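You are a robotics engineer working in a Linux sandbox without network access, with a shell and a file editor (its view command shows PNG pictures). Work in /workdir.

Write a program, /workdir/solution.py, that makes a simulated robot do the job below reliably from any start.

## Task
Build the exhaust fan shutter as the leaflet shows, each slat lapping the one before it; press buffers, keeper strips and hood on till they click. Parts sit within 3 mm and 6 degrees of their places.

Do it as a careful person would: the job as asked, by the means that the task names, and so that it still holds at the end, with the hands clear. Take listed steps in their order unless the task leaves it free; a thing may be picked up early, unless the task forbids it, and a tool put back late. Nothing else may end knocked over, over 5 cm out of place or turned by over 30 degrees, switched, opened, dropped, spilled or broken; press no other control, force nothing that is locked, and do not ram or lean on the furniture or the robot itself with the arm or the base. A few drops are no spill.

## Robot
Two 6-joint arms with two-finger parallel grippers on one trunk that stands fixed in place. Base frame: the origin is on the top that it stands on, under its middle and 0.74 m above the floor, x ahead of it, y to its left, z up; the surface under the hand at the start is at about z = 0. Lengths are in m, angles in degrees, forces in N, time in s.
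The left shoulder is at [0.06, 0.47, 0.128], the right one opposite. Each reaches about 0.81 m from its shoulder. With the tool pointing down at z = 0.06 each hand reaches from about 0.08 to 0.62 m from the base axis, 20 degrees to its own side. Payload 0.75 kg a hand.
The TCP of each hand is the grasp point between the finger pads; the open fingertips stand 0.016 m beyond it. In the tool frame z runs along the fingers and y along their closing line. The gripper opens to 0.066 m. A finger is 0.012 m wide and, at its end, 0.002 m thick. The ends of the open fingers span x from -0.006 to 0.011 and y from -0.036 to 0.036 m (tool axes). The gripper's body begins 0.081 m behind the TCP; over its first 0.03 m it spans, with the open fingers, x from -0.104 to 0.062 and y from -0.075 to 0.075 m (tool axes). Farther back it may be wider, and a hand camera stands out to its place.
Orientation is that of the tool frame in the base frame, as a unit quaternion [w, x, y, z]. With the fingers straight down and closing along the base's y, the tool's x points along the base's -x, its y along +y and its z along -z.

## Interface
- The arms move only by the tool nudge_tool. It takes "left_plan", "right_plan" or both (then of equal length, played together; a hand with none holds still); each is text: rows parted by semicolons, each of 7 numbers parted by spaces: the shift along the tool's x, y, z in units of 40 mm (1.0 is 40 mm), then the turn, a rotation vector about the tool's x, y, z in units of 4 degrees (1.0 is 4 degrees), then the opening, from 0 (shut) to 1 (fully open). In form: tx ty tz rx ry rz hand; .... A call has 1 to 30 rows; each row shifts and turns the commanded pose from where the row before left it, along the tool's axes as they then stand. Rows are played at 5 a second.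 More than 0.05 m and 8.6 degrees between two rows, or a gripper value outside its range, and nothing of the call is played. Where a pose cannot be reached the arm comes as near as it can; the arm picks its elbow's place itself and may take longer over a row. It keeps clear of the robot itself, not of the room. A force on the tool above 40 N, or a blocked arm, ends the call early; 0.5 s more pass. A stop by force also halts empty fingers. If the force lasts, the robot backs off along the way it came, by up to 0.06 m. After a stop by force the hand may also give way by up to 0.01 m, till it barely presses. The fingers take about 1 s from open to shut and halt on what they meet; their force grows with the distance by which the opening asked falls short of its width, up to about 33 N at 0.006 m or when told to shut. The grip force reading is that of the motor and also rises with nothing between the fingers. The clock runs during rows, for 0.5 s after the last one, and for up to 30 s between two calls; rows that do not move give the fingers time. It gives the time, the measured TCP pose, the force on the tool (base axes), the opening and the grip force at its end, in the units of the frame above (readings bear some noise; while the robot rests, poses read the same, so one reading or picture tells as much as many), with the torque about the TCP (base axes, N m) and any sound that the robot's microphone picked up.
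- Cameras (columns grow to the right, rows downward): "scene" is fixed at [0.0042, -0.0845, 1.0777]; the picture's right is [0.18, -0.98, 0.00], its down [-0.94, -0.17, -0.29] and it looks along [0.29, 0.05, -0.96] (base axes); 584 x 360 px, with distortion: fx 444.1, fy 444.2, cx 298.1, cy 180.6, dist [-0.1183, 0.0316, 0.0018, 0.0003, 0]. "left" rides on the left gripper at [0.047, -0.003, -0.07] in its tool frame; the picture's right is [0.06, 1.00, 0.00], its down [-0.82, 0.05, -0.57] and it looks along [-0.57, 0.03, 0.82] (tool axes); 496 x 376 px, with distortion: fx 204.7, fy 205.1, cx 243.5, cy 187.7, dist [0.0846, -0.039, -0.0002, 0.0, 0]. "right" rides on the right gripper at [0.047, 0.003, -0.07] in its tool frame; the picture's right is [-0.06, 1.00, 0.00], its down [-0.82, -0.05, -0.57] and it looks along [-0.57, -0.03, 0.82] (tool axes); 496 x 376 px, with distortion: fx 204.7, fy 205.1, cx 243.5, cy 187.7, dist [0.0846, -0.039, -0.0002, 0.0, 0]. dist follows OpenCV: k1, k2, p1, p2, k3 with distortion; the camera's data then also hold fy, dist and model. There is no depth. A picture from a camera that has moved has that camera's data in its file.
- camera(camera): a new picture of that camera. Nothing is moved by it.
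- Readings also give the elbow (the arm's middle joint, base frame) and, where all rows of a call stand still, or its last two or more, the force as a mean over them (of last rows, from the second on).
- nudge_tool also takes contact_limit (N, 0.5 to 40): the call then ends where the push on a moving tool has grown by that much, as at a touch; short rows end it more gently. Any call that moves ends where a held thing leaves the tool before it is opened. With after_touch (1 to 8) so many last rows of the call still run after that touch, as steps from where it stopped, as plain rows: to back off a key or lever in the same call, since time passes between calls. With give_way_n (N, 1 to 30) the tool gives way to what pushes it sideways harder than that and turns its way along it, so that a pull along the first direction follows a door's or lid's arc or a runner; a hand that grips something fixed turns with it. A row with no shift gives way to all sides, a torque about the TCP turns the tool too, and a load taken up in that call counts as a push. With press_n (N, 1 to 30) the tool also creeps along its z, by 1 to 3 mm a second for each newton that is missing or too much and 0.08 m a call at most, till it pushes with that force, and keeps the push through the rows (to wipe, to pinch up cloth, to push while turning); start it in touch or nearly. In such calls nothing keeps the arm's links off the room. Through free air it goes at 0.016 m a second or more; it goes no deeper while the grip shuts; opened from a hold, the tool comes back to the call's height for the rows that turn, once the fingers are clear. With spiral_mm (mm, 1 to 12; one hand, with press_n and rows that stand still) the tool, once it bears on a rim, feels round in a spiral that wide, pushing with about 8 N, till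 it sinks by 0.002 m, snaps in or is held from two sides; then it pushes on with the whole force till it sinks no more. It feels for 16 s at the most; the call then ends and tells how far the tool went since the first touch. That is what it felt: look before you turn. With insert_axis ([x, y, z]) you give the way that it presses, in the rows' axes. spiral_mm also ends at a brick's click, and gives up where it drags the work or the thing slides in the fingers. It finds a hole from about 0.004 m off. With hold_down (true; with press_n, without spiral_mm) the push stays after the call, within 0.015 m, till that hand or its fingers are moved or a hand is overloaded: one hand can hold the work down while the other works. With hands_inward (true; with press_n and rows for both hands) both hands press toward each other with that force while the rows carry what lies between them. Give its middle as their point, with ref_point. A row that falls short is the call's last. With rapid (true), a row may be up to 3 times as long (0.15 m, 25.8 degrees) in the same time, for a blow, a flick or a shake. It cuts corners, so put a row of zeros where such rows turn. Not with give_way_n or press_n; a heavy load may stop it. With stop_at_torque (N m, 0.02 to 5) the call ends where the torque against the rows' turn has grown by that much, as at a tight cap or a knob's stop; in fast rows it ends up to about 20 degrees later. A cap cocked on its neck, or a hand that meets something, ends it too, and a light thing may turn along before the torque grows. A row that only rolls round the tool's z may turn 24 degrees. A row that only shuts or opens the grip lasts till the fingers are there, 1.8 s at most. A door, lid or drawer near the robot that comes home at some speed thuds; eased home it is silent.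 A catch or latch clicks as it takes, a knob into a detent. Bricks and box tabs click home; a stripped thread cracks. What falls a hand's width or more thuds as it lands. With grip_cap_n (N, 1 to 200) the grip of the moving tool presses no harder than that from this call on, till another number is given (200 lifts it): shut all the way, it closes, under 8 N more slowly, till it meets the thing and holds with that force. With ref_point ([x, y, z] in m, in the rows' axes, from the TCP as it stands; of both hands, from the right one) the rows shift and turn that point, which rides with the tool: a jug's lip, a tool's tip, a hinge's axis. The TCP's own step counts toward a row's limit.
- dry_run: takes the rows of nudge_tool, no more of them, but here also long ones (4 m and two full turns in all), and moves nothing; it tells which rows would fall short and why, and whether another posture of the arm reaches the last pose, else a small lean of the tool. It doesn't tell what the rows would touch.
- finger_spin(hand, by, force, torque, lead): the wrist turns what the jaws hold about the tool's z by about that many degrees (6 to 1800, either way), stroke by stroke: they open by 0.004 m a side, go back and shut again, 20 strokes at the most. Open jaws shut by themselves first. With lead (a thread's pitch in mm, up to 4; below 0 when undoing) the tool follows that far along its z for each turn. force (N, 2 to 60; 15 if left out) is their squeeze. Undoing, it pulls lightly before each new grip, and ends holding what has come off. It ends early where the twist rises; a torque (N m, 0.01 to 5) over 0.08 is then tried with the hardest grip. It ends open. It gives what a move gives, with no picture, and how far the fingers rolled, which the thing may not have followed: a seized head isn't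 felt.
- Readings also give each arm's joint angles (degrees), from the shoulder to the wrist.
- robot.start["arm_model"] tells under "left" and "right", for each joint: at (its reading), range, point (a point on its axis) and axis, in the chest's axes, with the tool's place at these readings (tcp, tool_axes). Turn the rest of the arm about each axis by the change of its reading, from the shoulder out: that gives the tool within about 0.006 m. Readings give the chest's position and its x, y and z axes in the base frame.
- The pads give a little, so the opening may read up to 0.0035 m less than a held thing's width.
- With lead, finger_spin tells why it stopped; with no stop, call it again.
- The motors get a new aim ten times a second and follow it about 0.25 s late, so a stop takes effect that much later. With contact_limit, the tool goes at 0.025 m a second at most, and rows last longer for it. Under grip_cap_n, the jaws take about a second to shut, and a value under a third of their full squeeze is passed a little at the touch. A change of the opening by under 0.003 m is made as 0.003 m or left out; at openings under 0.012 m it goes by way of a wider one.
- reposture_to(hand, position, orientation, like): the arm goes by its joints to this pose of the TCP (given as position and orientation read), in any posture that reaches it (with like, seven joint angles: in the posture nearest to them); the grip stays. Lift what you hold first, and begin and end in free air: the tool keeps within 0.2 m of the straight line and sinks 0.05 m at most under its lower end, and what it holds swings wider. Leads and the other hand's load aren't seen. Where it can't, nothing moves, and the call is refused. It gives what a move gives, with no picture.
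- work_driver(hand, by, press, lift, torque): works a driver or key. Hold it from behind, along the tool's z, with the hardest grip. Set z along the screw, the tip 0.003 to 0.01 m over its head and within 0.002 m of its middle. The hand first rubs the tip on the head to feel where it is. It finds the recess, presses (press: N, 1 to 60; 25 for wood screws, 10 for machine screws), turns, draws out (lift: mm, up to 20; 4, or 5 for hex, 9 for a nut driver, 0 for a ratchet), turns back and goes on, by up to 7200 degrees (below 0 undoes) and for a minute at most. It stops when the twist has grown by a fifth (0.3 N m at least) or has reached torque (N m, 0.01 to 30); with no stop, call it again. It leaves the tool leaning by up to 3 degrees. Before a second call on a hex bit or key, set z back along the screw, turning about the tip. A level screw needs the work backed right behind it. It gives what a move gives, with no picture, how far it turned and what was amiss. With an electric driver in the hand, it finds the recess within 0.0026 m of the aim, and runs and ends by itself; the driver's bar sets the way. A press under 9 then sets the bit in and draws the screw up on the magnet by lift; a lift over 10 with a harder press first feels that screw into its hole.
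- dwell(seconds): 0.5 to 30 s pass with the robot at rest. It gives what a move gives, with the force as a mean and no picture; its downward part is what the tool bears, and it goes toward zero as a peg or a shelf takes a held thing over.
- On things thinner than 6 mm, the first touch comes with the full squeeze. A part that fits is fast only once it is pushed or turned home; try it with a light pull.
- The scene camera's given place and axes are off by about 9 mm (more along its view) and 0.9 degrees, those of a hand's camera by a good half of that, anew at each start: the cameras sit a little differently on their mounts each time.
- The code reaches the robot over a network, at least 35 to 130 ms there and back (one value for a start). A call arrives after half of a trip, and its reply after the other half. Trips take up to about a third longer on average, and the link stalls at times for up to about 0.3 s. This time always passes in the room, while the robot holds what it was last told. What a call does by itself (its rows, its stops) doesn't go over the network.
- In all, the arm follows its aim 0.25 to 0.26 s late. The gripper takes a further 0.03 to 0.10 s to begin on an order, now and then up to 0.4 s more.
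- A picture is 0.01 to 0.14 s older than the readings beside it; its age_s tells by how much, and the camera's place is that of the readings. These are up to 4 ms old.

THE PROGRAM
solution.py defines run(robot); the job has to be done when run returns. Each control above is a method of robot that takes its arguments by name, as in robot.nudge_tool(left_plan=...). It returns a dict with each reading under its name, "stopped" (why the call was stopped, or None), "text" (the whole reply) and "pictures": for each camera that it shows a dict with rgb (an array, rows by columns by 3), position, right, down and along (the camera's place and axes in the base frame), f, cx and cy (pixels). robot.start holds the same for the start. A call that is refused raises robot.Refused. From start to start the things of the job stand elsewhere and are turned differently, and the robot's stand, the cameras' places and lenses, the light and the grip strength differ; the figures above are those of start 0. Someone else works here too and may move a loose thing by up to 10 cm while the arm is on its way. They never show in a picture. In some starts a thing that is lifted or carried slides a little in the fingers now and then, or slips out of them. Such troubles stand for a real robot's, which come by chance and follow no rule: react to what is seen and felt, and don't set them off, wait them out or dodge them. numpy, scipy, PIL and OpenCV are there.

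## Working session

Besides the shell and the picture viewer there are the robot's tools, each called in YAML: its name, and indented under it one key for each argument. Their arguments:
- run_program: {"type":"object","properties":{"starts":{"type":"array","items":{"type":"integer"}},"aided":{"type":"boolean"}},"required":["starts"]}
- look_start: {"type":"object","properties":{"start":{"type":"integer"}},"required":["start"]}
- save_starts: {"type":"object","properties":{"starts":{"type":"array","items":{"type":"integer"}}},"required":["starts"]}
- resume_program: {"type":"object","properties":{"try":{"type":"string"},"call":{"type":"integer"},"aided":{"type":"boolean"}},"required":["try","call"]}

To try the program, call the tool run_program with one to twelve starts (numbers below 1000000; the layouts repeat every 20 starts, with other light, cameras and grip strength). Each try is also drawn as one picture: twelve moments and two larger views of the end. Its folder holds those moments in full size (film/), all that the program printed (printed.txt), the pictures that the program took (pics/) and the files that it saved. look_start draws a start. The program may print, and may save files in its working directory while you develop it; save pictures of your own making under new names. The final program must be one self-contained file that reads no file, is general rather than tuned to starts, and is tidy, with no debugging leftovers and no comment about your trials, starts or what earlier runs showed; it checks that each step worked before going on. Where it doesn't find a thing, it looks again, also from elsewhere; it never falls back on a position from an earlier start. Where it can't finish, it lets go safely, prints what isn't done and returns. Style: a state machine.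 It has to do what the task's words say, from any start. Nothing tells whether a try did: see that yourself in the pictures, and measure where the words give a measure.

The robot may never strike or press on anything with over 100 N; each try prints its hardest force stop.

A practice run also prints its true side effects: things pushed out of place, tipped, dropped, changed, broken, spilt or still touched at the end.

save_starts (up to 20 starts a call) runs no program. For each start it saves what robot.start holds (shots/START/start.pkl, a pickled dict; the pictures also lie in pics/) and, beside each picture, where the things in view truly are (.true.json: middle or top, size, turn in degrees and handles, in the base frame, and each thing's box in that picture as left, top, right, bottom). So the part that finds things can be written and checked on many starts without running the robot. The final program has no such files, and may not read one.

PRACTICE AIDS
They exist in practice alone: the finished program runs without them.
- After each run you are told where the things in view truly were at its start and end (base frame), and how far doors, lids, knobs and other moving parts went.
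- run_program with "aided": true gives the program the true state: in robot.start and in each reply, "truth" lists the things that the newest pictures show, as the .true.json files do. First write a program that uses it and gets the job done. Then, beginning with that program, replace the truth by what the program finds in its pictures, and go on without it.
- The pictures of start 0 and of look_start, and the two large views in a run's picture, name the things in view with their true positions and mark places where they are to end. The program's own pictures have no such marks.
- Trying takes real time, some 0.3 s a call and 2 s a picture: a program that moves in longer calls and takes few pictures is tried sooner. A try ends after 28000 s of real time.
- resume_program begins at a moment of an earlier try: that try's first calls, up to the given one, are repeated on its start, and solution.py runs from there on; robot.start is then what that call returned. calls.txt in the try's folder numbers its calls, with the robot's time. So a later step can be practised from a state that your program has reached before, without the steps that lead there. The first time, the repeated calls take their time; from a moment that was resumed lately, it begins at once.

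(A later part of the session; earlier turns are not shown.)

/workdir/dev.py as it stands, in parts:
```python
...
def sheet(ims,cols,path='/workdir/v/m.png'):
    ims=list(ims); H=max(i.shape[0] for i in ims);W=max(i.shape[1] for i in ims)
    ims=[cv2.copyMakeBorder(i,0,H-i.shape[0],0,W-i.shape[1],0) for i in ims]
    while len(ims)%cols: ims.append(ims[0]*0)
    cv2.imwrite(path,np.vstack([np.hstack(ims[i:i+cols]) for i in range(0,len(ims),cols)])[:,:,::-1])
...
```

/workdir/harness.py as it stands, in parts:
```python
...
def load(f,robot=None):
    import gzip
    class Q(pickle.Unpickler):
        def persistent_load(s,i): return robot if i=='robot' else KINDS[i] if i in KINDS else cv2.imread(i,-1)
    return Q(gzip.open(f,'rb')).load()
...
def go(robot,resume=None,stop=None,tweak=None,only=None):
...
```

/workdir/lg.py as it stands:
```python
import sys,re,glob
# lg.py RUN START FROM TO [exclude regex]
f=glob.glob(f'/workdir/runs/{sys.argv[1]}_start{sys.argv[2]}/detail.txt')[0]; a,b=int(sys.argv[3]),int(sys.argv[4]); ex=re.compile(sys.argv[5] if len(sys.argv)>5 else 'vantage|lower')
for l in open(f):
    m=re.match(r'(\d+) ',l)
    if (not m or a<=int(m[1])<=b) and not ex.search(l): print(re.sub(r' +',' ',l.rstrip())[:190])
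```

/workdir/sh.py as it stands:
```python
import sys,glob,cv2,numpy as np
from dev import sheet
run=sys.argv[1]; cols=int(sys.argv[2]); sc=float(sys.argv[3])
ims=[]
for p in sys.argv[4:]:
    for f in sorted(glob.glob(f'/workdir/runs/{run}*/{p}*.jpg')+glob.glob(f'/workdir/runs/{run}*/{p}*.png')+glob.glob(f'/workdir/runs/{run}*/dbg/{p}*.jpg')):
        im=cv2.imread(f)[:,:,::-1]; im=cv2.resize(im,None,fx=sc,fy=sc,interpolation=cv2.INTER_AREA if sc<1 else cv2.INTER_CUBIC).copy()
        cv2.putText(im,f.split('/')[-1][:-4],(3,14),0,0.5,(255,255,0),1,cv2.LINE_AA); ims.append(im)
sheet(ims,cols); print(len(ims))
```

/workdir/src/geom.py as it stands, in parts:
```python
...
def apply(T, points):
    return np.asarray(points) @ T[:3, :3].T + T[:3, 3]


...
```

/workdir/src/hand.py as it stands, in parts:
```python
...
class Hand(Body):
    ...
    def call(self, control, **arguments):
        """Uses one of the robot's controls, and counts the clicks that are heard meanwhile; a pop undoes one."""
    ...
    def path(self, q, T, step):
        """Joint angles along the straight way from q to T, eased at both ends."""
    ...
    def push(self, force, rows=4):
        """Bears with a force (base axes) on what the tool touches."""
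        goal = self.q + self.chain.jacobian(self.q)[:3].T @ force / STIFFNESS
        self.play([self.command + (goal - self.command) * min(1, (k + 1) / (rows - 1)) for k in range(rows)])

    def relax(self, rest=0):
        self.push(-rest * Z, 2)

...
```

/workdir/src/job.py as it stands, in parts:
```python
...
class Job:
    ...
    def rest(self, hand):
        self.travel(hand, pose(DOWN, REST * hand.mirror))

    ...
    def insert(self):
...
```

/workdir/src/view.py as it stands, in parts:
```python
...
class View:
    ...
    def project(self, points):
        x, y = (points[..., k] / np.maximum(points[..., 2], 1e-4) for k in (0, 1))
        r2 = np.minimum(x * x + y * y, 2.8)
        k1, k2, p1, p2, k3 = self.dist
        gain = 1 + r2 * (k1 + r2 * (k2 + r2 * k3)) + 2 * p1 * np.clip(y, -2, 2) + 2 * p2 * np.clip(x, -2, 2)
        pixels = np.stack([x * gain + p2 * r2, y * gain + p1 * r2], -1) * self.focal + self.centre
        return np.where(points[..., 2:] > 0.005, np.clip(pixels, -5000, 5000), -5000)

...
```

```bash
cd /workdir; grep -n 'heard\|stopped' runs/026_start18/detail.txt | cut -c1-200; python - <<'E'
import pickle
m=pickle.load(open('/workdir/runs/026_start18/moves.pkl','rb'))
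for n,k,o in m:
    if n in (522,562,567,568,569,570): print(n, o['text'][:900].replace('\n',' | '),'\n')
E
sed -n 555,575p runs/026_start18/calls.txt | cut -c1-200
```

```text
163:171     ! None heard: snap
227:234     ! None heard: snap
518:499     ! None heard: snap
549:522     ! stopped in row 8 (right hand): the held thing left the tool; the commanded pose is now the measured one stopped in row 8 (right hand): the held thing left the tool; the commanded pose is
550:522 PRINT keeper strip, insert: the right arm was stopped: stopped in row 8 (right hand): the held thing left the tool; the commanded pose is now the measured one
522 t: 840.2 | left_position: [0.2334, 0.3427, 0.1701] | left_orientation: [-0.027, -0.029, 0.999, -0.024] | left_wrist_force: [0.7, -0.4, -0.8] | left_torque: [0.02, 0.03, -0.04] | left_gripper_width: 0.066 | left_grasp_force: 0.1 | left_joint angles: [32.6, -25.8, 0.0, 126.3, 4.1, 80.6, 35.2] | left_elbow: [-0.0048, 0.5111, 0.4241] | right_position: [0.259, -0.1961, 0.1042] | right_orientation: [-0.028, 0.966, -0.254, -0.023] | right_wrist_force: [-1.7, -1.2, 0.4] | right_torque: [0.03, -0.03, 0.01] | right_gripper_width: 0.0 | right_grasp_force: 22.9 | right_joint angles: [51.8, -0.1, 0.0, 114.7, 4.0, 63.6, -100.5] | right_elbow: [0.097, -0.4241, 0.4279] | right joints allow a turn about the tool's z of: [270.0, -70.0] | chest position: [0.0003, 0.0001, 0.128] | chest axes: [[1.0, 0.0, 0.0], [0.0, 1.0, 0.0], [0.0, 0.0, 1.0]] | stopped in row 8 (right hand): the held thing left the tool; the commanded pose is now the measured on 

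562 t: 899.4 | left_position: [0.2335, 0.3427, 0.1702] | left_orientation: [-0.027, -0.029, 0.999, -0.024] | left_wrist_force: [-0.3, 0.7, 0.0] | left_torque: [0.0, -0.01, 0.01] | left_gripper_width: 0.066 | left_grasp_force: 0.2 | left_joint angles: [32.6, -25.8, 0.0, 126.3, 4.1, 80.6, 35.1] | left_elbow: [-0.0048, 0.5111, 0.4241] | right_position: [0.36, 0.0087, 0.0563] | right_orientation: [0.045, -0.685, 0.724, 0.061] | right_wrist_force: [-2.1, -3.5, 3.5] | right_torque: [0.27, 0.03, 0.01] | right_gripper_width: 0.0168 | right_grasp_force: 29.3 | right_joint angles: [55.9, 42.6, 0.0, 57.9, 6.0, 73.1, -32.4] | right_elbow: [0.1979, -0.2649, 0.3079] | right joints allow a turn about the tool's z of: [200.0, -140.0] | chest position: [0.0003, 0.0001, 0.128] | chest axes: [[1.0, 0.0, 0.0], [0.0, 1.0, 0.0], [0.0, 0.0, 1.0]] 

567 t: 907.4 | left_position: [0.2335, 0.3427, 0.1702] | left_orientation: [-0.026, -0.029, 0.999, -0.024] | left_wrist_force: [0.1, -0.1, 0.2] | left_torque: [0.01, 0.01, 0.0] | left_gripper_width: 0.066 | left_grasp_force: 0.0 | left_joint angles: [32.6, -25.8, 0.0, 126.3, 4.1, 80.6, 35.1] | left_elbow: [-0.0048, 0.5111, 0.4241] | right_position: [0.3601, 0.009, 0.0553] | right_orientation: [0.046, -0.686, 0.724, 0.059] | right_wrist_force: [2.1, 3.9, 27.3] | right_torque: [-0.05, 0.15, 0.01] | right_gripper_width: 0.0168 | right_grasp_force: 28.8 | right_joint angles: [56.0, 42.7, 0.0, 57.9, 5.6, 72.9, -32.3] | right_elbow: [0.1979, -0.2649, 0.3079] | right joints allow a turn about the tool's z of: [200.0, -140.0] | chest position: [0.0003, 0.0001, 0.128] | chest axes: [[1.0, 0.0, 0.0003], [0.0, 1.0, 0.0], [-0.0003, 0.0, 1.0]] 

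568 t: 909.3 | left_position: [0.2335, 0.3427, 0.1702] | left_orientation: [-0.026, -0.029, 0.999, -0.024] | left_wrist_force: [0.1, 0.4, 0.6] | left_torque: [0.0, 0.02, -0.02] | left_gripper_width: 0.066 | left_grasp_force: 0.0 | left_joint angles: [32.6, -25.8, 0.0, 126.3, 4.1, 80.6, 35.1] | left_elbow: [-0.0048, 0.5111, 0.4241] | right_position: [0.3601, 0.0088, 0.0552] | right_orientation: [0.046, -0.686, 0.724, 0.059] | right_wrist_force: [3.7, 6.9, 36.1] | right_torque: [-0.22, 0.18, 0.02] | right_gripper_width: 0.0168 | right_grasp_force: 29.1 | right_joint angles: [56.0, 42.7, 0.0, 58.0, 5.6, 72.9, -32.3] | right_elbow: [0.1979, -0.2649, 0.3079] | right joints allow a turn about the tool's z of: [200.0, -140.0] | chest position: [0.0003, 0.0001, 0.128] | chest axes: [[1.0, 0.0, 0.0004], [0.0, 1.0, 0.0], [-0.0004, 0.0, 1.0]] 

569 t: 910.5 | left_position: [0.2335, 0.3427, 0.1702] | left_orientation: [-0.026, -0.029, 0.999, -0.024] | left_wrist_force: [-0.2, 0.1, 0.1] | left_torque: [-0.02, 0.01, 0.0] | left_gripper_width: 0.066 | left_grasp_force: 0.0 | left_joint angles: [32.6, -25.8, 0.0, 126.3, 4.1, 80.6, 35.1] | left_elbow: [-0.0048, 0.5111, 0.4241] | right_position: [0.3601, 0.0086, 0.0557] | right_orientation: [0.046, -0.686, 0.724, 0.058] | right_wrist_force: [0.9, 1.2, 5.7] | right_torque: [0.1, 0.07, 0.02] | right_gripper_width: 0.0168 | right_grasp_force: 28.6 | right_joint angles: [56.0, 42.6, 0.0, 58.0, 5.6, 72.9, -32.3] | right_elbow: [0.1979, -0.2649, 0.3079] | right joints allow a turn about the tool's z of: [200.0, -140.0] | chest position: [0.0003, 0.0001, 0.128] | chest axes: [[1.0, 0.0, 0.0001], [0.0, 1.0, 0.0], [-0.0001, 0.0, 1.0]] 

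570 t: 911.9 | left_position: [0.2335, 0.3427, 0.1702] | left_orientation: [-0.026, -0.029, 0.999, -0.024] | left_wrist_force: [0.3, 0.0, -0.3] | left_mean force: [-0.02, 0.07, 0.01] | left_torque: [0.01, 0.0, -0.02] | left_gripper_width: 0.066 | left_grasp_force: 0.1 | left_joint angles: [32.6, -25.8, 0.0, 126.3, 4.1, 80.6, 35.1] | left_elbow: [-0.0048, 0.5111, 0.4241] | right_position: [0.3603, 0.0081, 0.0546] | right_orientation: [0.046, -0.684, 0.725, 0.057] | right_wrist_force: [2.1, 2.5, 2.8] | right_mean force: [1.26, 1.65, 2.56] | right_torque: [-0.01, 0.06, 0.03] | right_gripper_width: 0.0208 | right_grasp_force: 0.0 | right_joint angles: [56.0, 42.6, 0.0, 58.2, 5.4, 72.8, -32.0] | right_elbow: [0.1979, -0.2649, 0.3079] | right joints allow a turn about the tool's z of: [200.0, -140.0] | chest position: [0.0003, 0.0001, 0.128] | chest axes: [[1.0, 0.0, 0.0], [0.0, 1.0, 0.0], [0.0, 0.0, 1.0]] 

555 892.4 s nudge_tool
556 893.4 s nudge_tool
557 894.4 s nudge_tool
558 895.4 s nudge_tool
559 896.4 s nudge_tool
560 897.4 s nudge_tool
561 898.4 s nudge_tool
562 899.4 s nudge_tool
563 899.4 s camera
564 902.1 s nudge_tool
565 903.9 s nudge_tool
566 905.6 s nudge_tool
567 907.4 s nudge_tool
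568 909.3 s nudge_tool
569 910.5 s nudge_tool
570 911.9 s nudge_tool
571 913.7 s nudge_tool
572 916.0 s nudge_tool
573 916.1 s camera
574 921.7 s nudge_tool
575 925.1 s nudge_tool
```

```bash
cd /workdir; python sh.py 026_start18 2 0.8 0504_164 0573_182 0606_186 0626_190
```

```text
4
```

View /workdir/v/m.png

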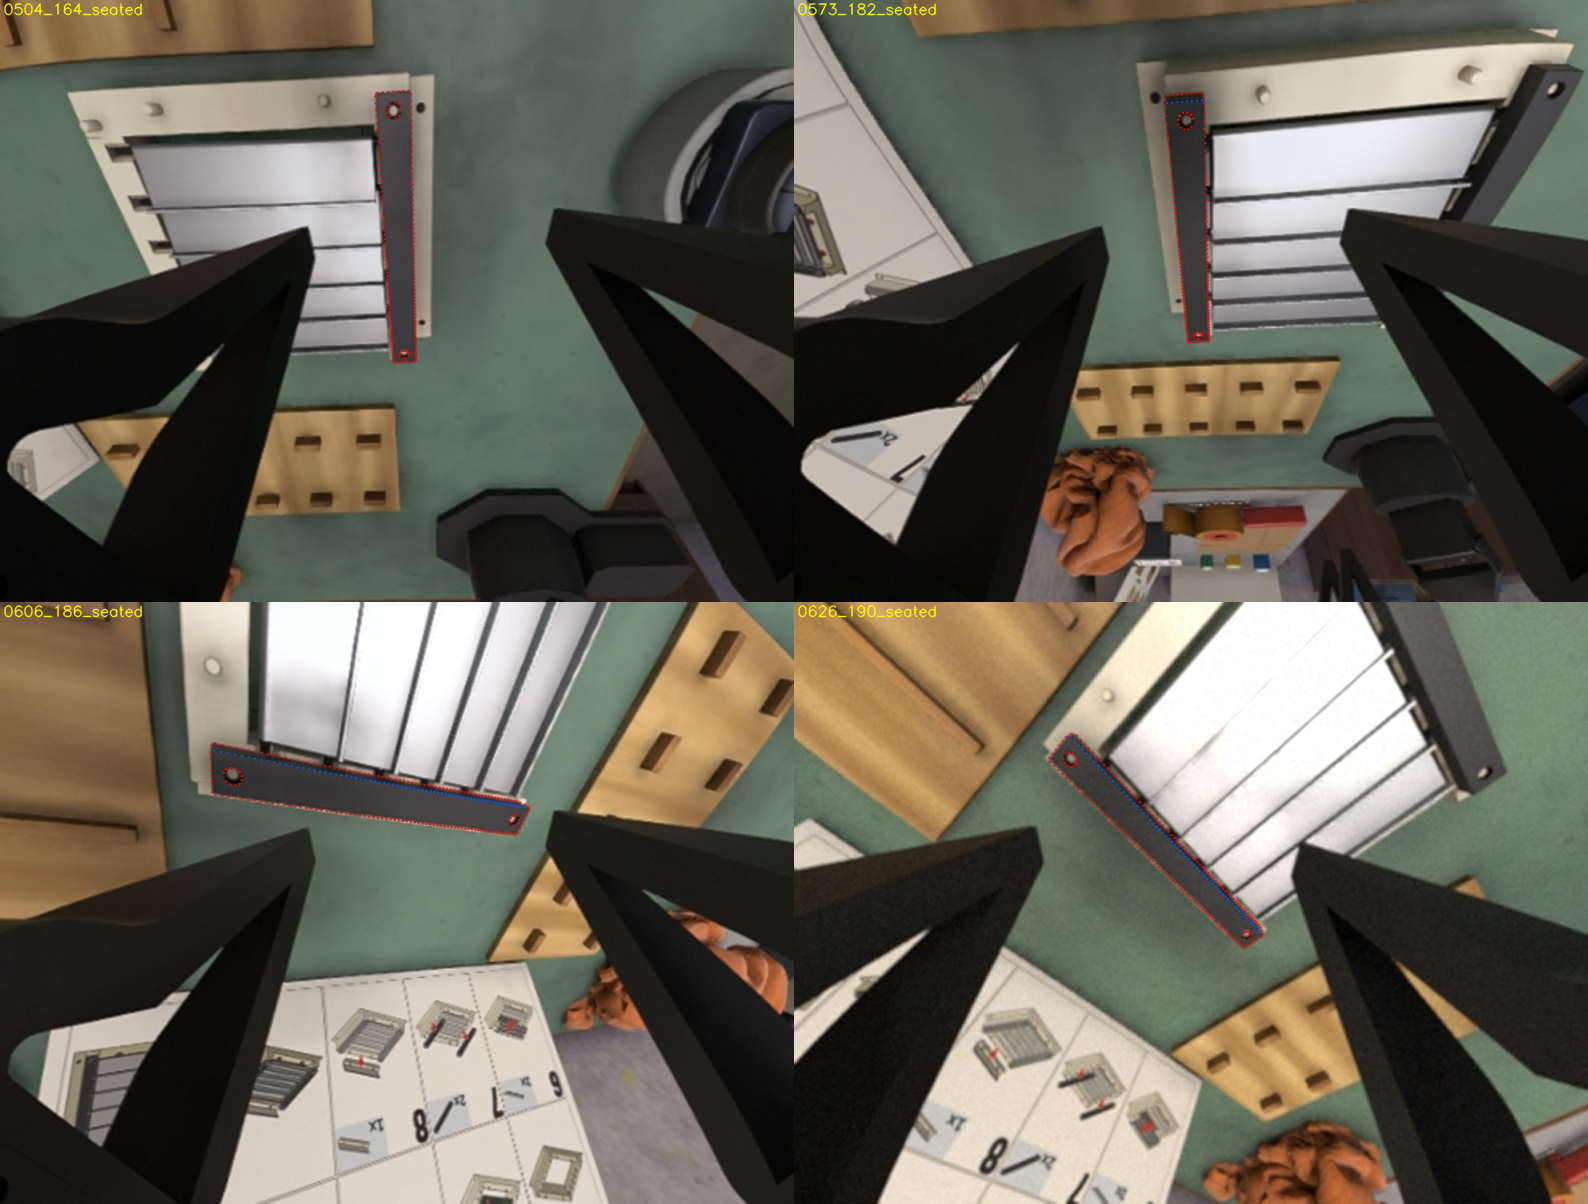

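```bash
cd /workdir; python - <<'E'
from harness import *
from dev import sheet
ims=[]
import glob
for p in ['0508_166','0510_168','0521_169','0529_171','0531_173','0543_174']:
    f=glob.glob(f'runs/026_start18/dbg/{p}*.pkl')[0]; v,rest=load(f)
    px=v.project(apply(rest[1].T,KEEPER.corners)); lo=np.clip(px.min(0)-20,0,None).astype(int); hi=(px.max(0)+20).astype(int)
    im=v.rgb[lo[1]:hi[1],lo[0]:hi[0]]; s=500/max(im.shape[:2]); im=cv2.resize(im,None,fx=s,fy=s,interpolation=cv2.INTER_CUBIC)
    im=(255*(im/255)**0.6).astype(np.uint8)
    c=np.zeros((510,510,3),np.uint8); c[:im.shape[0],:im.shape[1]]=im; cv2.putText(c,p,(3,14),0,0.5,(255,255,0),1); ims.append(c)
sheet(ims,3)
E
for s in 4 14 17; do grep -h -A12 'STATE release keeper' runs/026_start$s/detail.txt | grep 'press\|heard' | cut -c1-100; echo; done
```

```text
737       press 12 [1.  3.4 4.1] [191.73  13.19  53.34]
738       press 20 [ 2.3  5.1 18.4] [191.81  13.27  52.72]
739       press 28 [ 1.9  6.7 23.4] [191.72  13.28  52.54]
740       press 36 [ 1.1  4.4 24.8] [191.62  13.28  52.43]
741       press 44 [ 0.9  5.1 29.5] [191.55  13.29  52.27]
742     ! None heard: snap
742       press 49 [ 1.5  6.8 33.7] [191.62  13.54  51.23]
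811       press 12 [1.9 1.4 4.7] [353.17  17.67  53.91]
812       press 20 [ 6.1  8.8 12.5] [353.05  17.82  53.78]
813       press 28 [ 5.1  8.1 17.9] [353.01  17.79  53.63]
814       press 36 [ 5.2  6.9 26.5] [352.93  17.84  53.28]
815       press 43.1 [ 5.4  7.7 29.8] [352.85  17.78  52.99]
816     ! None heard: snap
816       press 46.9 [ 7.6 10.8 31. ] [352.93  18.14  52.46]

469       press 12 [ 0.2 -0.5  6.2] [184.75  -4.21  54.96]
470       press 20 [ 1.1  2.3 13.2] [184.52  -4.31  54.47]
471       press 28 [ 2.2  2.9 18.4] [184.47  -4.51  54.47]
472       press 36 [ 1.1  5.  26.9] [184.47  -4.85  54.23]
473     ! None heard: snap
473       press 43.6 [ 2.8  9.7 28.7] [184.39  -4.93  53.73]
522       press 12 [ 0.8  1.2 11. ] [344.92  22.3   55.56]
523       press 20 [ 0.6  1.4 14.2] [344.75  22.28  55.53]
524     ! None heard: snap
524       press 28 [ 3.   3.2 21.5] [344.69  22.03  55.04]

551       press 12 [-0.7 -1.1  5.5] [192.46  12.66  54.05]
552       press 20 [-0.1  2.2 14.2] [192.56  12.46  54.03]
553       press 28 [-0.2  3.1 20.1] [192.57  12.38  53.99]
554       press 36 [ 0.5  3.5 25.3] [192.55  12.36  53.98]
555     ! None heard: snap
555       press 44 [ 0.9  3.4 33.2] [192.76  12.45  53.29]
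606       press 12 [-2.5 -2.2  3.2] [354.11   4.75  53.9 ]
607       press 20 [ 0.1 -0.7  8.4] [354.03   4.64  53.89]
608       press 28 [ 0.7  0.8 16.2] [354.     4.53  53.78]
609       press 36 [-0.7 -2.4 20.8] [354.04   4.47  53.78]
610     ! None heard: snap
610       press 44 [ 0.   0.3 26.4] [354.1    4.19  52.83]
```

View /workdir/v/m.png

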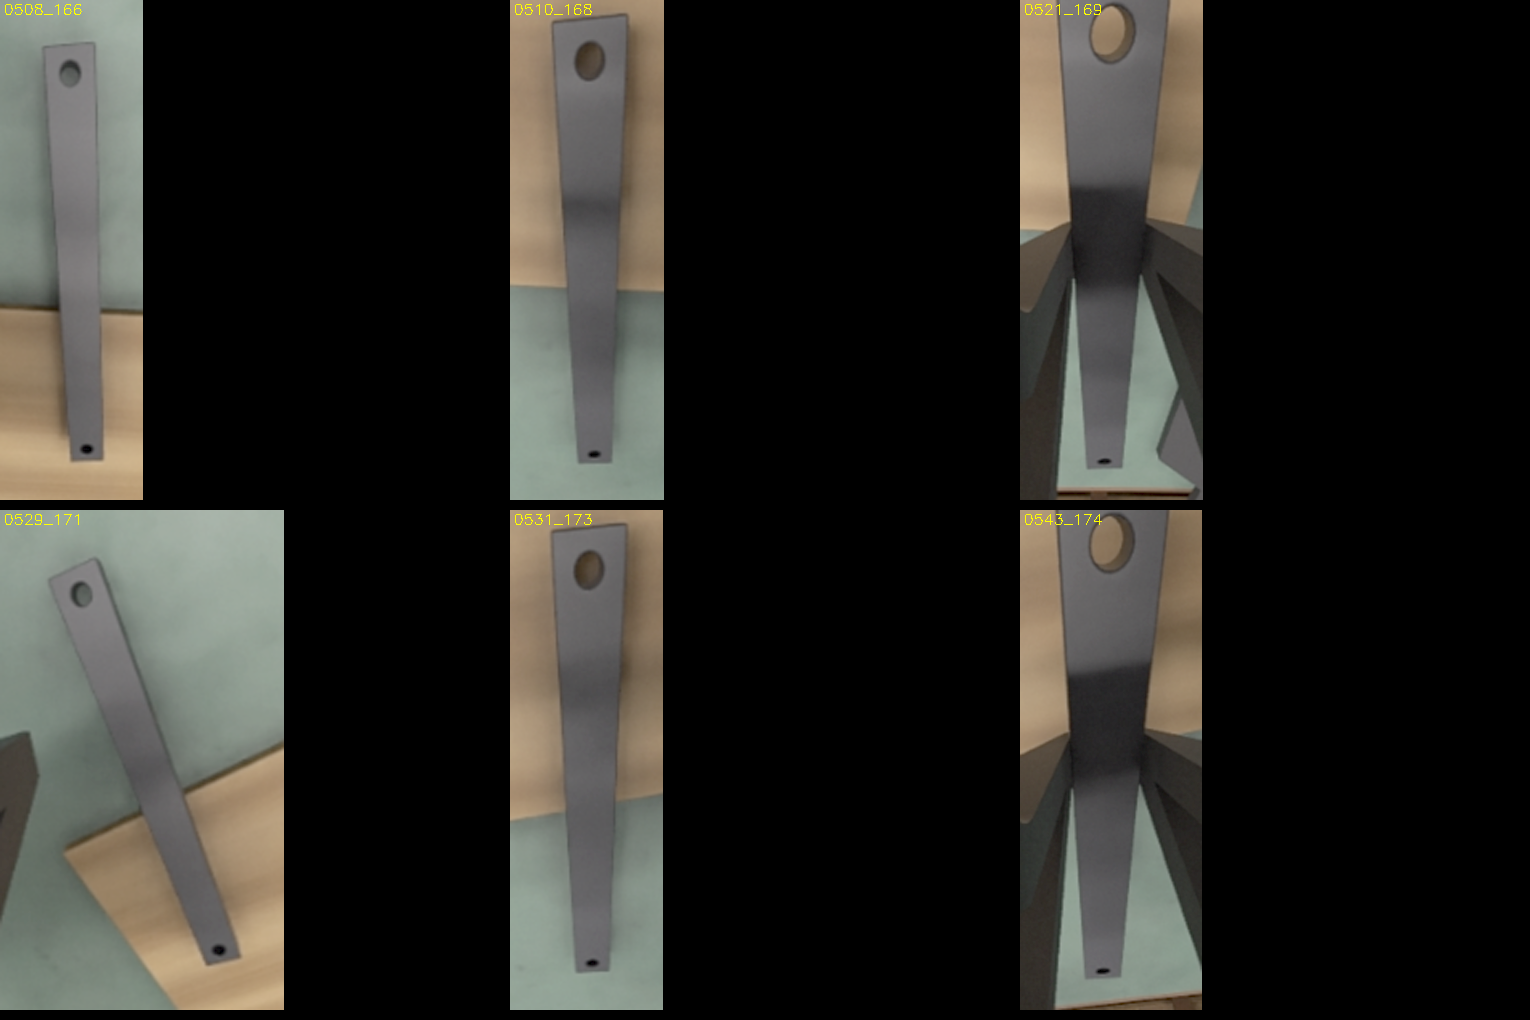

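```bash
cd /workdir; ls runs/026_start18/ck | grep -n '056\|057'; cat > solution.py <<'E'
import sys; sys.path.insert(0,'/workdir')
import harness as H
import numpy as np
def tweak(job,state):
    h=job.hand
    out=job.hand.call('camera',camera='scene')
    for t in out.get('truth',[]):
        if 'keeper' in str(t) or 'frame' in str(t): print(t)
    for f in (12,20,28,34,38,41,44,47,50,53,56,60):
        try: h.push(-f*H.Z,6)
        except H.Trouble as e: print(e); print(h.reply['text'][-400:]); break
        print(f,h.force,h.T[:3,3]*1e3,h.clicks)
        if h.clicks: break
    if not h.clicks:
        h.relax(5)
        r=h.call('nudge_tool',right_plan='; '.join(['0 0 0 0 0 0 0']*20),press_n=30)
        print(r['text'][-900:],h.clicks)
    out=job.hand.call('camera',camera='scene')
    for t in out.get('truth',[]):
        if 'keeper' in str(t) or 'frame' in str(t): print(t)
    return 'done'
def run(robot):
    H.go(robot, resume='026_start18/ck/0563_release.pkl', tweak=tweak)
E
```

```text
82:0563_release.pkl
83:0571_check.pkl
84:0573_press_home.pkl
```

resume_program:
  try: "026_start18"
  call: 563
  aided: true

```text
start 18: the program ran to its end; ended at 923 s after 14 calls; force stops 1, the hardest at 41 N; side effects: keeper is still touched; picture: runs/027_start18/film.png
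truly, at the start (base frame, m): shutter frame middle [0.365, 0.071, 0.022], turned -7.0 degrees; shutter slat middle [0.241, 0.31, 0.024], turned -90.0 degrees; shutter slat middle [0.305, 0.31, 0.024], turned -90.0 degrees; shutter slat middle [0.369, 0.31, 0.024], turned -90.0 degrees; shutter slat middle [0.433, 0.31, 0.024], turned -90.0 degrees; shutter slat middle [0.497, 0.31, 0.024], turned -90.0 degrees; insect screen middle [0.365, -0.155, 0.024], turned -90.0 degrees; rubber buffer middle [0.2, -0.111, 0.006], turned 158.0 degrees; rubber buffer middle [0.265, -0.222, 0.015], turned 58.0 degrees; keeper strip middle [0.2, -0.295, 0.014], turned -83.0 degrees; keeper strip middle [0.355, -0.378, 0.011], turned -120.0 degrees; rain hood middle [0.573, -0.192, 0.011], turned 3.0 degrees; slat board middle [0.37, 0.31, 0.011], turned -90.0 degrees; trim board middle [0.35, -0.205, 0.008], turned -90.0 degrees; leaflet middle [0.635, 0.075, 0.133], turned -90.0 degrees; brown plug middle [0.529, -0.214, 0.006], turned -2.0 degrees
truly, at the end (base frame, m): shutter frame middle [0.282, 0.043, 0.022], turned -179.0 degrees; shutter slat middle [0.281, 0.105, 0.033], turned -178.0 degrees; shutter slat middle [0.282, 0.049, 0.033], turned -179.0 degrees; shutter slat middle [0.282, 0.021, 0.033], turned -179.0 degrees; shutter slat middle [0.282, 0.077, 0.033], turned -179.0 degrees; shutter slat middle [0.283, -0.008, 0.033], turned -179.0 degrees; insect screen middle [0.282, 0.041, 0.012], turned -179.0 degrees; keeper strip middle [0.364, 0.046, 0.04], turned 1.0 degrees; keeper strip middle [0.201, 0.041, 0.04], turned 1.0 degrees; rain hood middle [0.573, -0.192, 0.011], turned 3.0 degrees; slat board middle [0.37, 0.31, 0.011], turned -90.0 degrees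; trim board middle [0.35, -0.205, 0.008], turned -90.0 degrees; leaflet middle [0.635, 0.075, 0.133], turned -90.0 degrees; brown plug middle [0.529, -0.214, 0.006], turned -2.0 degrees; yellow plug middle [0.558, -0.215, 0.006], turned -1.0 degrees; brown lead middle [0.525, -0.341, 0.003]
er strip', 'centre': [0.2, 0.04, 0.04], 'size': [0.018, 0.176, 0.012], 'yaw': 1.0, 'tilt': 0, 'foot_top_z': [0.034, 0.046]}
12 [0.7 2.3 6. ] [360.31   7.86  52.8 ] 0
20 [ 2.3  3.5 17.2] [360.32   8.02  52.72] 0
28 [ 2.4  3.7 22. ] [360.4    7.95  52.61] 0
34 [ 3.8  6.5 28.4] [360.4    7.96  52.33] 0
38 [ 3.8  5.9 30.6] [360.34   8.03  52.17] 0
41 [ 2.8  7.1 32.3] [360.35   8.1   52.09] 0
44 [ 2.5  5.2 34.6] [360.34   8.08  51.92] 0
47 [ 2.6  5.4 35.1] [360.24   8.1   51.82] 0
50 [ 4.2  6.4 37.1] [360.24   8.1   51.82] 0
the right arm was stopped: stopped in row 5 (right hand): the force on the tool passed its limit at 41 N (the readings are from after the stop); the commanded pose is now the measured one
_elbow: [0.1959, -0.2649, 0.3089]
right joints allow a turn about the tool's z of: [200.0, -140.0]
chest position: [0.0003, 0.0001, 0.128]
chest axes: [[1.0, 0.0, 0.0], [0.0, 1.0, 0.0], [0.0, 0.0, 1.0]]
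stops so far: 1, the hardest at 41 N
stopped in row 5 (right hand): the force on the tool passed its limit at 41 N (the readings are from after the stop); the commanded pose is now the measured one
tion: [0.2333, 0.3426, 0.1704]
left_orientation: [-0.026, -0.029, 0.999, -0.024]
left_wrist_force: [0.2, 0.4, -0.7]
left_mean force: [-0.03, -0.05, 0.01]
left_torque: [0.01, -0.01, -0.01]
left_gripper_width: 0.066
left_grasp_force: 0.1
left_joint angles: [32.6, -25.8, 0.0, 126.3, 4.1, 80.6, 35.1]
left_elbow: [-0.0049, 0.5109, 0.424]
right_position: [0.362, 0.0127, 0.0545]
right_orientation: [0.061, -0.686, 0.722, 0.056]
right_wrist_force: [-8.7, -14.8, 27.7]
right_mean force: [-7.85, -13.68, 25.71]
right_torque: [-0.39, 0.37, 0.1]
right_gripper_width: 0.0172
right_grasp_force: 28.8
right_joint angles: [56.3, 42.4, 0.0, 58.8, 5.0, 70.7, -32.2]
right_elbow: [0.1971, -0.2649, 0.31]
right joints allow a turn about the tool's z of: [200.0, -140.0]
chest position: [0.0003, 0.0001, 0.128]
chest axes: [[1.0, 0.0, 0.0003], [0.0, 1.0, 0.0], [-0.0003, 0.0, 1.0]]
stops so far: 1, the hardest at 41 N 0
{'name': 'shutter frame', 'centre': [0.282, 0.043, 0.022], 'size': [0.212, 0.192, 0.043], 'yaw': -179.0, 'tilt': 0, 'foot_top_z': [0.0, 0.043]}
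{'name': 'keeper strip', 'centre': [0.364, 0.046, 0.04], 'size': [0.018, 0.176, 0.012], 'yaw': 1.0, 'tilt': 180, 'foot_top_z': [0.034, 0.046]}
{'name': 'keeper strip', 'centre': [0.201, 0.041, 0.04], 'size': [0.018, 0.176, 0.012], 'yaw': 1.0, 'tilt': 0, 'foot_top_z': [0.034, 0.046]}
end: seated 9 calls 577 t 922.9 real 107 cpu 1 MB 131
```

```bash
cd /workdir; python lg.py 026 17 335 470 'vantage|lower|leads|STATE (route|recover)' | cut -c1-150 | head -90; python - <<'E'
import json,glob,collections
c=collections.Counter()
for s in range(20):
    seen={}
    for f in glob.glob(f'/workdir/shots/{s}/pics/*scene*.true.json'):
        d=json.load(open(f)); d=d if isinstance(d,list) else d.get('things',d)
        print(s,[(t['name'].split()[0],t.get('tilt')) for t in d if t.get('tilt')], [(t['centre'][:2],t['yaw']) for t in d if t['name'] in('leaflet','rain hood')])
E
```

```text
335 held W0.86 m0.89 w0.72 c0.96 s0.2 n384 [-0. -0.1 0.2 0.2 -0.1 -0. ]
335 sight frame W0.91 m0.91 w0.83 c1.00 s0.8 n326 [ 0. 0. 0.5 0.1 -0. -0. ]
335 off [[-1.8, 0.6, 31.8], [-1.8, -0.3, 31.8]]
338 held W0.85 m0.88 w0.70 c0.97 s0.4 n383 [-0. 0.1 -0.3 -0.2 0.2 0.1]
338 sight frame W0.94 m0.94 w0.89 c1.00 s0.4 n253 [-0.1 0.2 -0. 0. 0.1 0. ]
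338 off [[0.5, 0.2, 10.0], [0.5, -0.3, 9.0]]
343 held W0.84 m0.87 w0.66 c0.98 s0.2 n385 [-0. -0.1 0.3 0.2 -0.2 -0.1]
343 sight frame W0.95 m0.94 w0.91 c1.00 s0.2 n243 [-0. 0.1 -0. 0. 0. -0. ]
343 off [[0.2, 0.2, -0.4], [0.2, 0.6, 0.3]]
343 STATE release slat 5 t=567.0 real=986
346 STATE check slat 5 t=572.6 real=995
348 sight frame W0.94 m0.94 w0.88 c1.00 s0.1 n485 [ 0. -0.2 0. -0. -0. 0. ]
348 seated W0.90 m0.91 w0.84 c1.00 s1.9 n274 [-0.5 0.6 -0.8 1.7 0.6 0.2]
348 check [[0.5, -0.5, -0.3], [0.6, -1.0, -2.0]] 1.77 False
348 STATE next_part slat 6 t=574.8 real=999
348 STATE find slat 6 t=574.8 real=999
351 examine slat 0.9 90 [49. 81. 61. 58.] W0.82 m0.86 w0.75 c0.84 s1.2 n301
353 examine slat 0.889 90 [66. 94. 66. 57.] W0.94 m0.94 w0.90 c0.99 s1.1 n288
353 sight slat W0.82 m0.86 w0.76 c0.81 s1.1 n301 [-0.3 0.1 0.6 0.1 -1. -0. ]
353 check [[-152.1, -208.9, -8.2], [7.9, -368.9, -9.1]] 4.31 False
353 STATE pick slat 6 t=592.3 real=1023
353 pick left 0 -1 0.028 0 0 0.013
355 sight slat W0.89 m0.89 w0.80 c0.97 s0.5 n378 [ 0.1 0.3 -0.3 0.1 0. 0.1]
362 grip 35.9 36.8
363 ! stopped in row 7 (left hand): the held thing left the tool; the commanded pose is now the measured one stopped in row 7 (left hand): the held th
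363 PRINT slat, pick: the left arm was stopped: stopped in row 7 (left hand): the held thing left the tool; the commanded pose is now the measured one
365 STATE find slat 6 t=608.2 real=1044
367 examine slat 0.668 90 [35. 80. 30. 68.] W0.81 m0.89 w0.79 c0.76 s3.2 n239
369 examine slat 0.859 90 [52. 82. 57. 55.] W0.85 m0.89 w0.82 c0.91 s3.1 n297
369 sight slat W0.83 m0.89 w0.80 c0.75 s0.3 n237 [ 0.1 0. -0.2 0.2 -0. 0.1]
369 check [[-170.2, -206.7, -16.6], [-12.1, -366.6, -16.4]] 18.7 False
369 STATE pick slat 6 t=618.6 real=1059
369 pick left 1.37 1 0.028 10 0 0.013
371 sight slat W0.84 m0.87 w0.79 c0.84 s1.0 n387 [-0.4 0.4 0.1 -0.4 0.3 0. ]
380 grip 4.8 34.5
380 PRINT slat, pick: the fingers did not close on it as they should
383 STATE find slat 6 t=636.5 real=1082
385 examine slat 0.708 90 [33. 80. 33. 64.] W0.81 m0.88 w0.78 c0.77 s3.2 n253
387 examine slat 0.856 90 [53. 78. 54. 58.] W0.82 m0.88 w0.78 c0.83 s3.2 n298
389 examine slat 0.889 90 [57. 81. 49. 54.] W0.86 m0.88 w0.86 c0.96 s3.4 n258
389 sight slat W0.83 m0.88 w0.81 c0.78 s1.7 n255 [ 0.2 -1.1 1.6 0. -0.1 0.4]
389 sight slat W0.85 m0.88 w0.78 c0.83 s0.7 n297 [ 0.1 -0. 0.2 -0.2 -0.1 -0.1]
389 check [[-168.6, -200.2, -16.9], [-7.2, -360.2, -16.3]] 19.1 False
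389 STATE pick slat 6 t=649.6 real=1101
389 pick left 1.59 -1 0.028 10 0 0.013
391 sight slat W0.79 m0.82 w0.69 c0.86 s1.5 n382 [-0.2 0. 0.5 -0. 0.5 0.3]
400 grip 4.8 34.4
400 PRINT slat, pick: the fingers did not close on it as they should
403 STATE find slat 6 t=672.9 real=1126
405 examine slat 0.667 90 [29. 78. 32. 60.] W0.79 m0.88 w0.79 c0.73 s3.8 n236
407 examine slat 0.835 90 [45. 82. 58. 59.] W0.82 m0.89 w0.84 c0.81 s3.6 n284
409 examine slat 0.685 90 [28. 74. 29. 62.] W0.82 m0.85 w0.79 c0.91 s3.6 n215
409 sight slat W0.83 m0.89 w0.80 c0.74 s0.7 n235 [ 0.1 -0.3 -0.5 0.1 0.3 -0.1]
409 sight slat W0.84 m0.84 w0.79 c0.89 s1.2 n216 [-0.1 -0.5 -0.5 -0.4 -0. -0.2]
409 check [[-166.4, -208.2, -16.5], [-5.0, -368.2, -16.4]] 22 False
409 STATE pick slat 6 t=687.0 real=1147
409 pick left 2.63 -1 0.036 -10 0 0.013
411 sight slat W0.80 m0.83 w0.78 c0.81 s1.3 n347 [ 0.2 -0.3 0.1 -0.4 0.3 -0. ]
421 grip 4.8 33.7
421 PRINT slat, pick: the fingers did not close on it as they should
424 STATE find slat 6 t=707.8 real=1174
426 examine slat 0.603 90 [32. 42. 46. 43.] W0.51 m0.59 w0.36 c0.57 s2.5 n215
428 examine slat 0.802 90 [41. 78. 52. 60.] W0.78 m0.87 w0.81 c0.76 s4.3 n282
430 examine slat 0.655 90 [29. 71. 32. 65.] W0.81 m0.84 w0.76 c0.97 s4.3 n210
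430 sight slat W0.83 m0.82 w0.74 c0.95 s1.3 n212 [ 0.8 -0.7 -0.6 -0.2 0.3 -0.2]
430 sight slat W0.76 m0.85 w0.66 c0.68 s1.1 n211 [-0. 0.1 0.4 0.4 0.3 -0.1]
430 check [[-162.5, -227.3, -16.5], [-0.9, -387.2, -16.0]] 26.1 False
430 STATE pick slat 6 t=722.9 real=1198
430 pick left 2.22 1 0.028 0 0 0.013
432 sight slat W0.73 m0.78 w0.68 c0.71 s0.9 n358 [-0.3 -0.3 0.2 -0.2 0.3 -0.1]
441 grip 4.8 32.6
441 PRINT slat, pick: the fingers did not close on it as they should
444 STATE find slat 6 t=746.6 real=1230
446 examine slat 0.88 90 [48. 82. 64. 56.] W0.83 m0.86 w0.74 c0.88 s1.3 n319
448 examine slat 0.888 90 [63. 94. 69. 58.] W0.94 m0.94 w0.89 c0.99 s1.4 n289
448 sight slat W0.83 m0.85 w0.73 c0.90 s1.5 n320 [ 0.4 0.1 -0.3 -0.1 -1.9 -0.1]
448 check [[-153.1, -209.5, -8.5], [0.9, -369.4, -8.6]] 4.05 False
448 STATE pick slat 6 t=757.6 real=1249
448 pick left 1.1 1 0.028 0 0 0.013
450 sight slat W0.90 m0.89 w0.83 c0.98 s1.2 n375 [-0.6 0.4 0.2 0.4 0.5 0. ]
456 grip 35.9 36.8
458 held W0.80 m0.83 w0.57 c0.98 s0.5 n374 [ 0.5 -0. -0.3 0. -0.8 -0.9]
458 route 0.774 12.1
458 STATE insert slat 6 t=774.3 real=1276
460 held W0.80 m0.84 w0.57 c1.00 s1.8 n376 [ 0.2 0.2 -1.4 4.4 0.1 0.6]
460 slid W0.88 m0.88 w0.77 c0.99 s0.0 n383 [ 0.1 0.8 -2.8 4.8 -1.1 0.1]
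460 sight frame W0.85 m0.88 w0.68 c1.00 s1.7 n275 [-0.4 -0.4 0.9 -0.1 0.2 -0. ]
460 off [[-0.4, -2.9, 24.5], [-0.3, -2.9, 28.4]]
465 held W0.85 m0.86 w0.70 c0.99 s0.2 n384 [-0. -0.1 -0. -0.2 -0. -0. ]
465 sight frame W0.86 m0.88 w0.67 c1.00 s0.9 n237 [ 0.2 0.3 -0.4 0.1 -0. 0. ]
0 [('keeper', 3), ('rain', 105), ('brown', 90)] [([0.472, -0.314], -78.0), ([0.635, 0.075], -90.0)]
1 [('keeper', 3), ('brown', 90)] [([0.425, -0.225], -90.0), ([0.59, 0.003], -88.0)]
2 [('keeper', 6), ('brown', 90), ('yellow', 90)] [([0.475, -0.225], -90.0)]
3 [('shutter', 13), ('keeper', 3), ('rain', 112), ('brown', 90)] [([0.535, -0.197], 178.0), ([0.635, 0.075], -90.0)]
4 [('shutter', 5), ('shutter', 9), ('insect', 1), ('keeper', 4), ('brown', 90), ('yellow', 90)] [([0.43, -0.183], -93.0), ([0.588, 0.073], -89.0)]
5 [('brown', 90), ('yellow', 90)] [([0.427, -0.236], -89.0), ([0.593, 0.029], -90.0)]
6 [('insect', 1), ('rain', 109), ('brown', 90), ('yellow', 90)] [([0.488, -0.247], 170.0)]
7 [('brown', 90), ('yellow', 90)] [([0.475, -0.175], -90.0)]
8 [('keeper', 15), ('rain', 119), ('brown', 90), ('yellow', 90)] [([0.456, -0.256], 90.0)]
9 [('brown', 90), ('yellow', 90)] [([0.475, -0.175], -90.0)]
10 [('rubber', 90), ('rain', 125), ('brown', 90)] [([0.485, -0.269], 93.0), ([0.639, 0.094], -91.0)]
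11 [('keeper', 6), ('rain', 105), ('brown', 90)] [([0.488, -0.201], 74.0), ([0.628, 0.103], -90.0)]
12 [('keeper', 3), ('rain', 82), ('brown', 90), ('yellow', 90)] [([0.495, -0.249], -35.0), ([0.585, 0.025], -90.0)]
13 [('brown', 90), ('yellow', 90)] [([0.475, -0.175], -90.0)]
14 [('rubber', 88), ('keeper', 14), ('brown', 90), ('yellow', 90)] [([0.425, -0.225], -90.0), ([0.586, 0.135], -93.0)]
15 [('keeper', 14), ('keeper', 4), ('brown', 90), ('yellow', 90)] [([0.479, -0.194], -93.0)]
16 [('brown', 90), ('yellow', 90)] [([0.475, -0.175], -90.0), ([0.63, 0.114], -91.0)]
17 [('rain', 87), ('brown', 90), ('yellow', 90)] [([0.492, -0.206], -82.0)]
18 [('keeper', 5), ('keeper', 6), ('rain', 82), ('brown', 90)] [([0.573, -0.192], 3.0), ([0.635, 0.075], -90.0)]
19 [('keeper', 9), ('brown', 90), ('yellow', 90)] [([0.475, -0.175], -90.0), ([0.643, 0.073], -89.0)]
```

```bash
cd /workdir; python sh.py 026_start17 2 0.8 0367 0369*exam 0371 0391; grep -n 'lower' runs/026_start17/detail.txt | awk -F: '{print $2}' | awk '$1>=372 && $1<=380' | cut -c1-150; python lg.py 026 17 471 560 'vantage|lower|leads|STATE (route|recover)|sight|held' | cut -c1-150 | head -40
```

```text
4
373       lower 24.7 [ 0.49  0.16 24.71 -0.17  0.22 -0.01] F [ 1.  -0.2  0.5]
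374       lower 20.5 [ 0.26  0.19 20.54  0.06  0.62  0.04] F [-0.2 -0.5  2. ]
375       lower 17.4 [ 0.16  0.04 17.46  0.21  0.83  0.18] F [ 1.  -0.2  0.7]
376       lower 12.8 [ 0.22  0.34 12.86  0.47  1.21  0.18] F [0.9 0.1 1.1]
377       lower 8.91 [ 0.02 -0.3   8.91  0.03  0.55  0.3 ] F [ 0.5 -0.5  0.6]
378       lower 4.61 [-0.6   0.19  4.63  0.21  0.89  0.45] F [ 0.  -0.6  1.7]
379       lower -0.278 [-1.67  0.95 -0.21  0.61  1.43  0.1 ] F [-2.1  2.   4.4]
473 off [[0.0, 0.1, 0.5], [0.0, -0.1, 0.8]]
473 STATE release slat 6 t=794.4 real=1318
476 STATE check slat 6 t=799.5 real=1326
478 seated W0.88 m0.88 w0.81 c1.00 s1.9 n249 [-0.2 -0.1 -1.4 1.1 -1.2 -0.1]
478 check [[0.1, -0.2, -3.4], [0.1, 0.2, 0.0]] 1.66 False
478 STATE next_part slat 7 t=801.7 real=1330
478 STATE find slat 7 t=801.7 real=1330
480 examine slat 0.852 90 [46. 82. 66. 58.] W0.82 m0.84 w0.73 c0.88 s1.1 n314
482 examine slat 0.875 90 [65. 94. 71. 57.] W0.94 m0.93 w0.89 c1.00 s1.2 n302
482 check [[-279.3, -237.7, -8.7], [-118.4, -397.7, -9.2]] 4.18 False
482 STATE pick slat 7 t=812.5 real=1349
482 pick left 0.405 -1 0.028 0 0 0.013
490 grip 35.9 36.8
492 route 1.27 12.1
492 STATE insert slat 7 t=824.5 real=1371
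494 off [[-3.0, -0.1, 29.1], [-3.0, -0.5, 30.5]]
503 off [[0.3, -1.4, 10.5], [0.3, -1.6, 9.3]]
508 off [[0.1, 0.3, 10.4], [0.1, 0.3, 10.1]]
516 off [[0.4, -0.3, 1.8], [0.4, -0.6, 1.2]]
516 STATE release slat 7 t=852.5 real=1429
519 STATE check slat 7 t=857.6 real=1439
521 seated W0.86 m0.86 w0.73 c1.00 s2.0 n268 [ 0.1 0.3 -0.9 1.4 1.1 -0.5]
521 check [[0.1, -1.1, 0.2], [0.2, 0.2, -2.8]] 1.76 False
521 STATE next_part slat 8 t=859.8 real=1443
521 STATE find keeper strip 8 t=859.8 real=1443
525 examine keeper strip 0.869 0 [81. 67. 64.] W0.81 m0.91 w0.78 c0.63 s0.4 n340
527 examine keeper strip 0.887 0 [89. 71. 76.] W0.89 m0.93 w0.90 c0.82 s0.7 n153
527 check [[-219.8, 390.9, -24.8], [-59.8, 233.4, -23.5]] 0.487 False
527 STATE pick keeper strip 8 t=880.1 real=1461
527 pick right 1.8 -1 0.038 0 0 0.013
535 grip 16.8 18
537 route 3.86 12.1
537 STATE insert keeper strip 8 t=892.5 real=1474
539 off [[-29.6, 1.8, 29.1], [-29.8, 1.8, 32.2]]
543 off [[-0.2, 0.5, 11.0], [-0.1, 0.5, 10.8]]
550 off [[0.1, 0.1, 1.2], [0.3, 0.1, 0.9]]
550 STATE release keeper strip 8 t=909.5 real=1507
551 press 12 [-0.7 -1.1 5.5] [192.46 12.66 54.05]
552 press 20 [-0.1 2.2 14.2] [192.56 12.46 54.03]
553 press 28 [-0.2 3.1 20.1] [192.57 12.38 53.99]
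```

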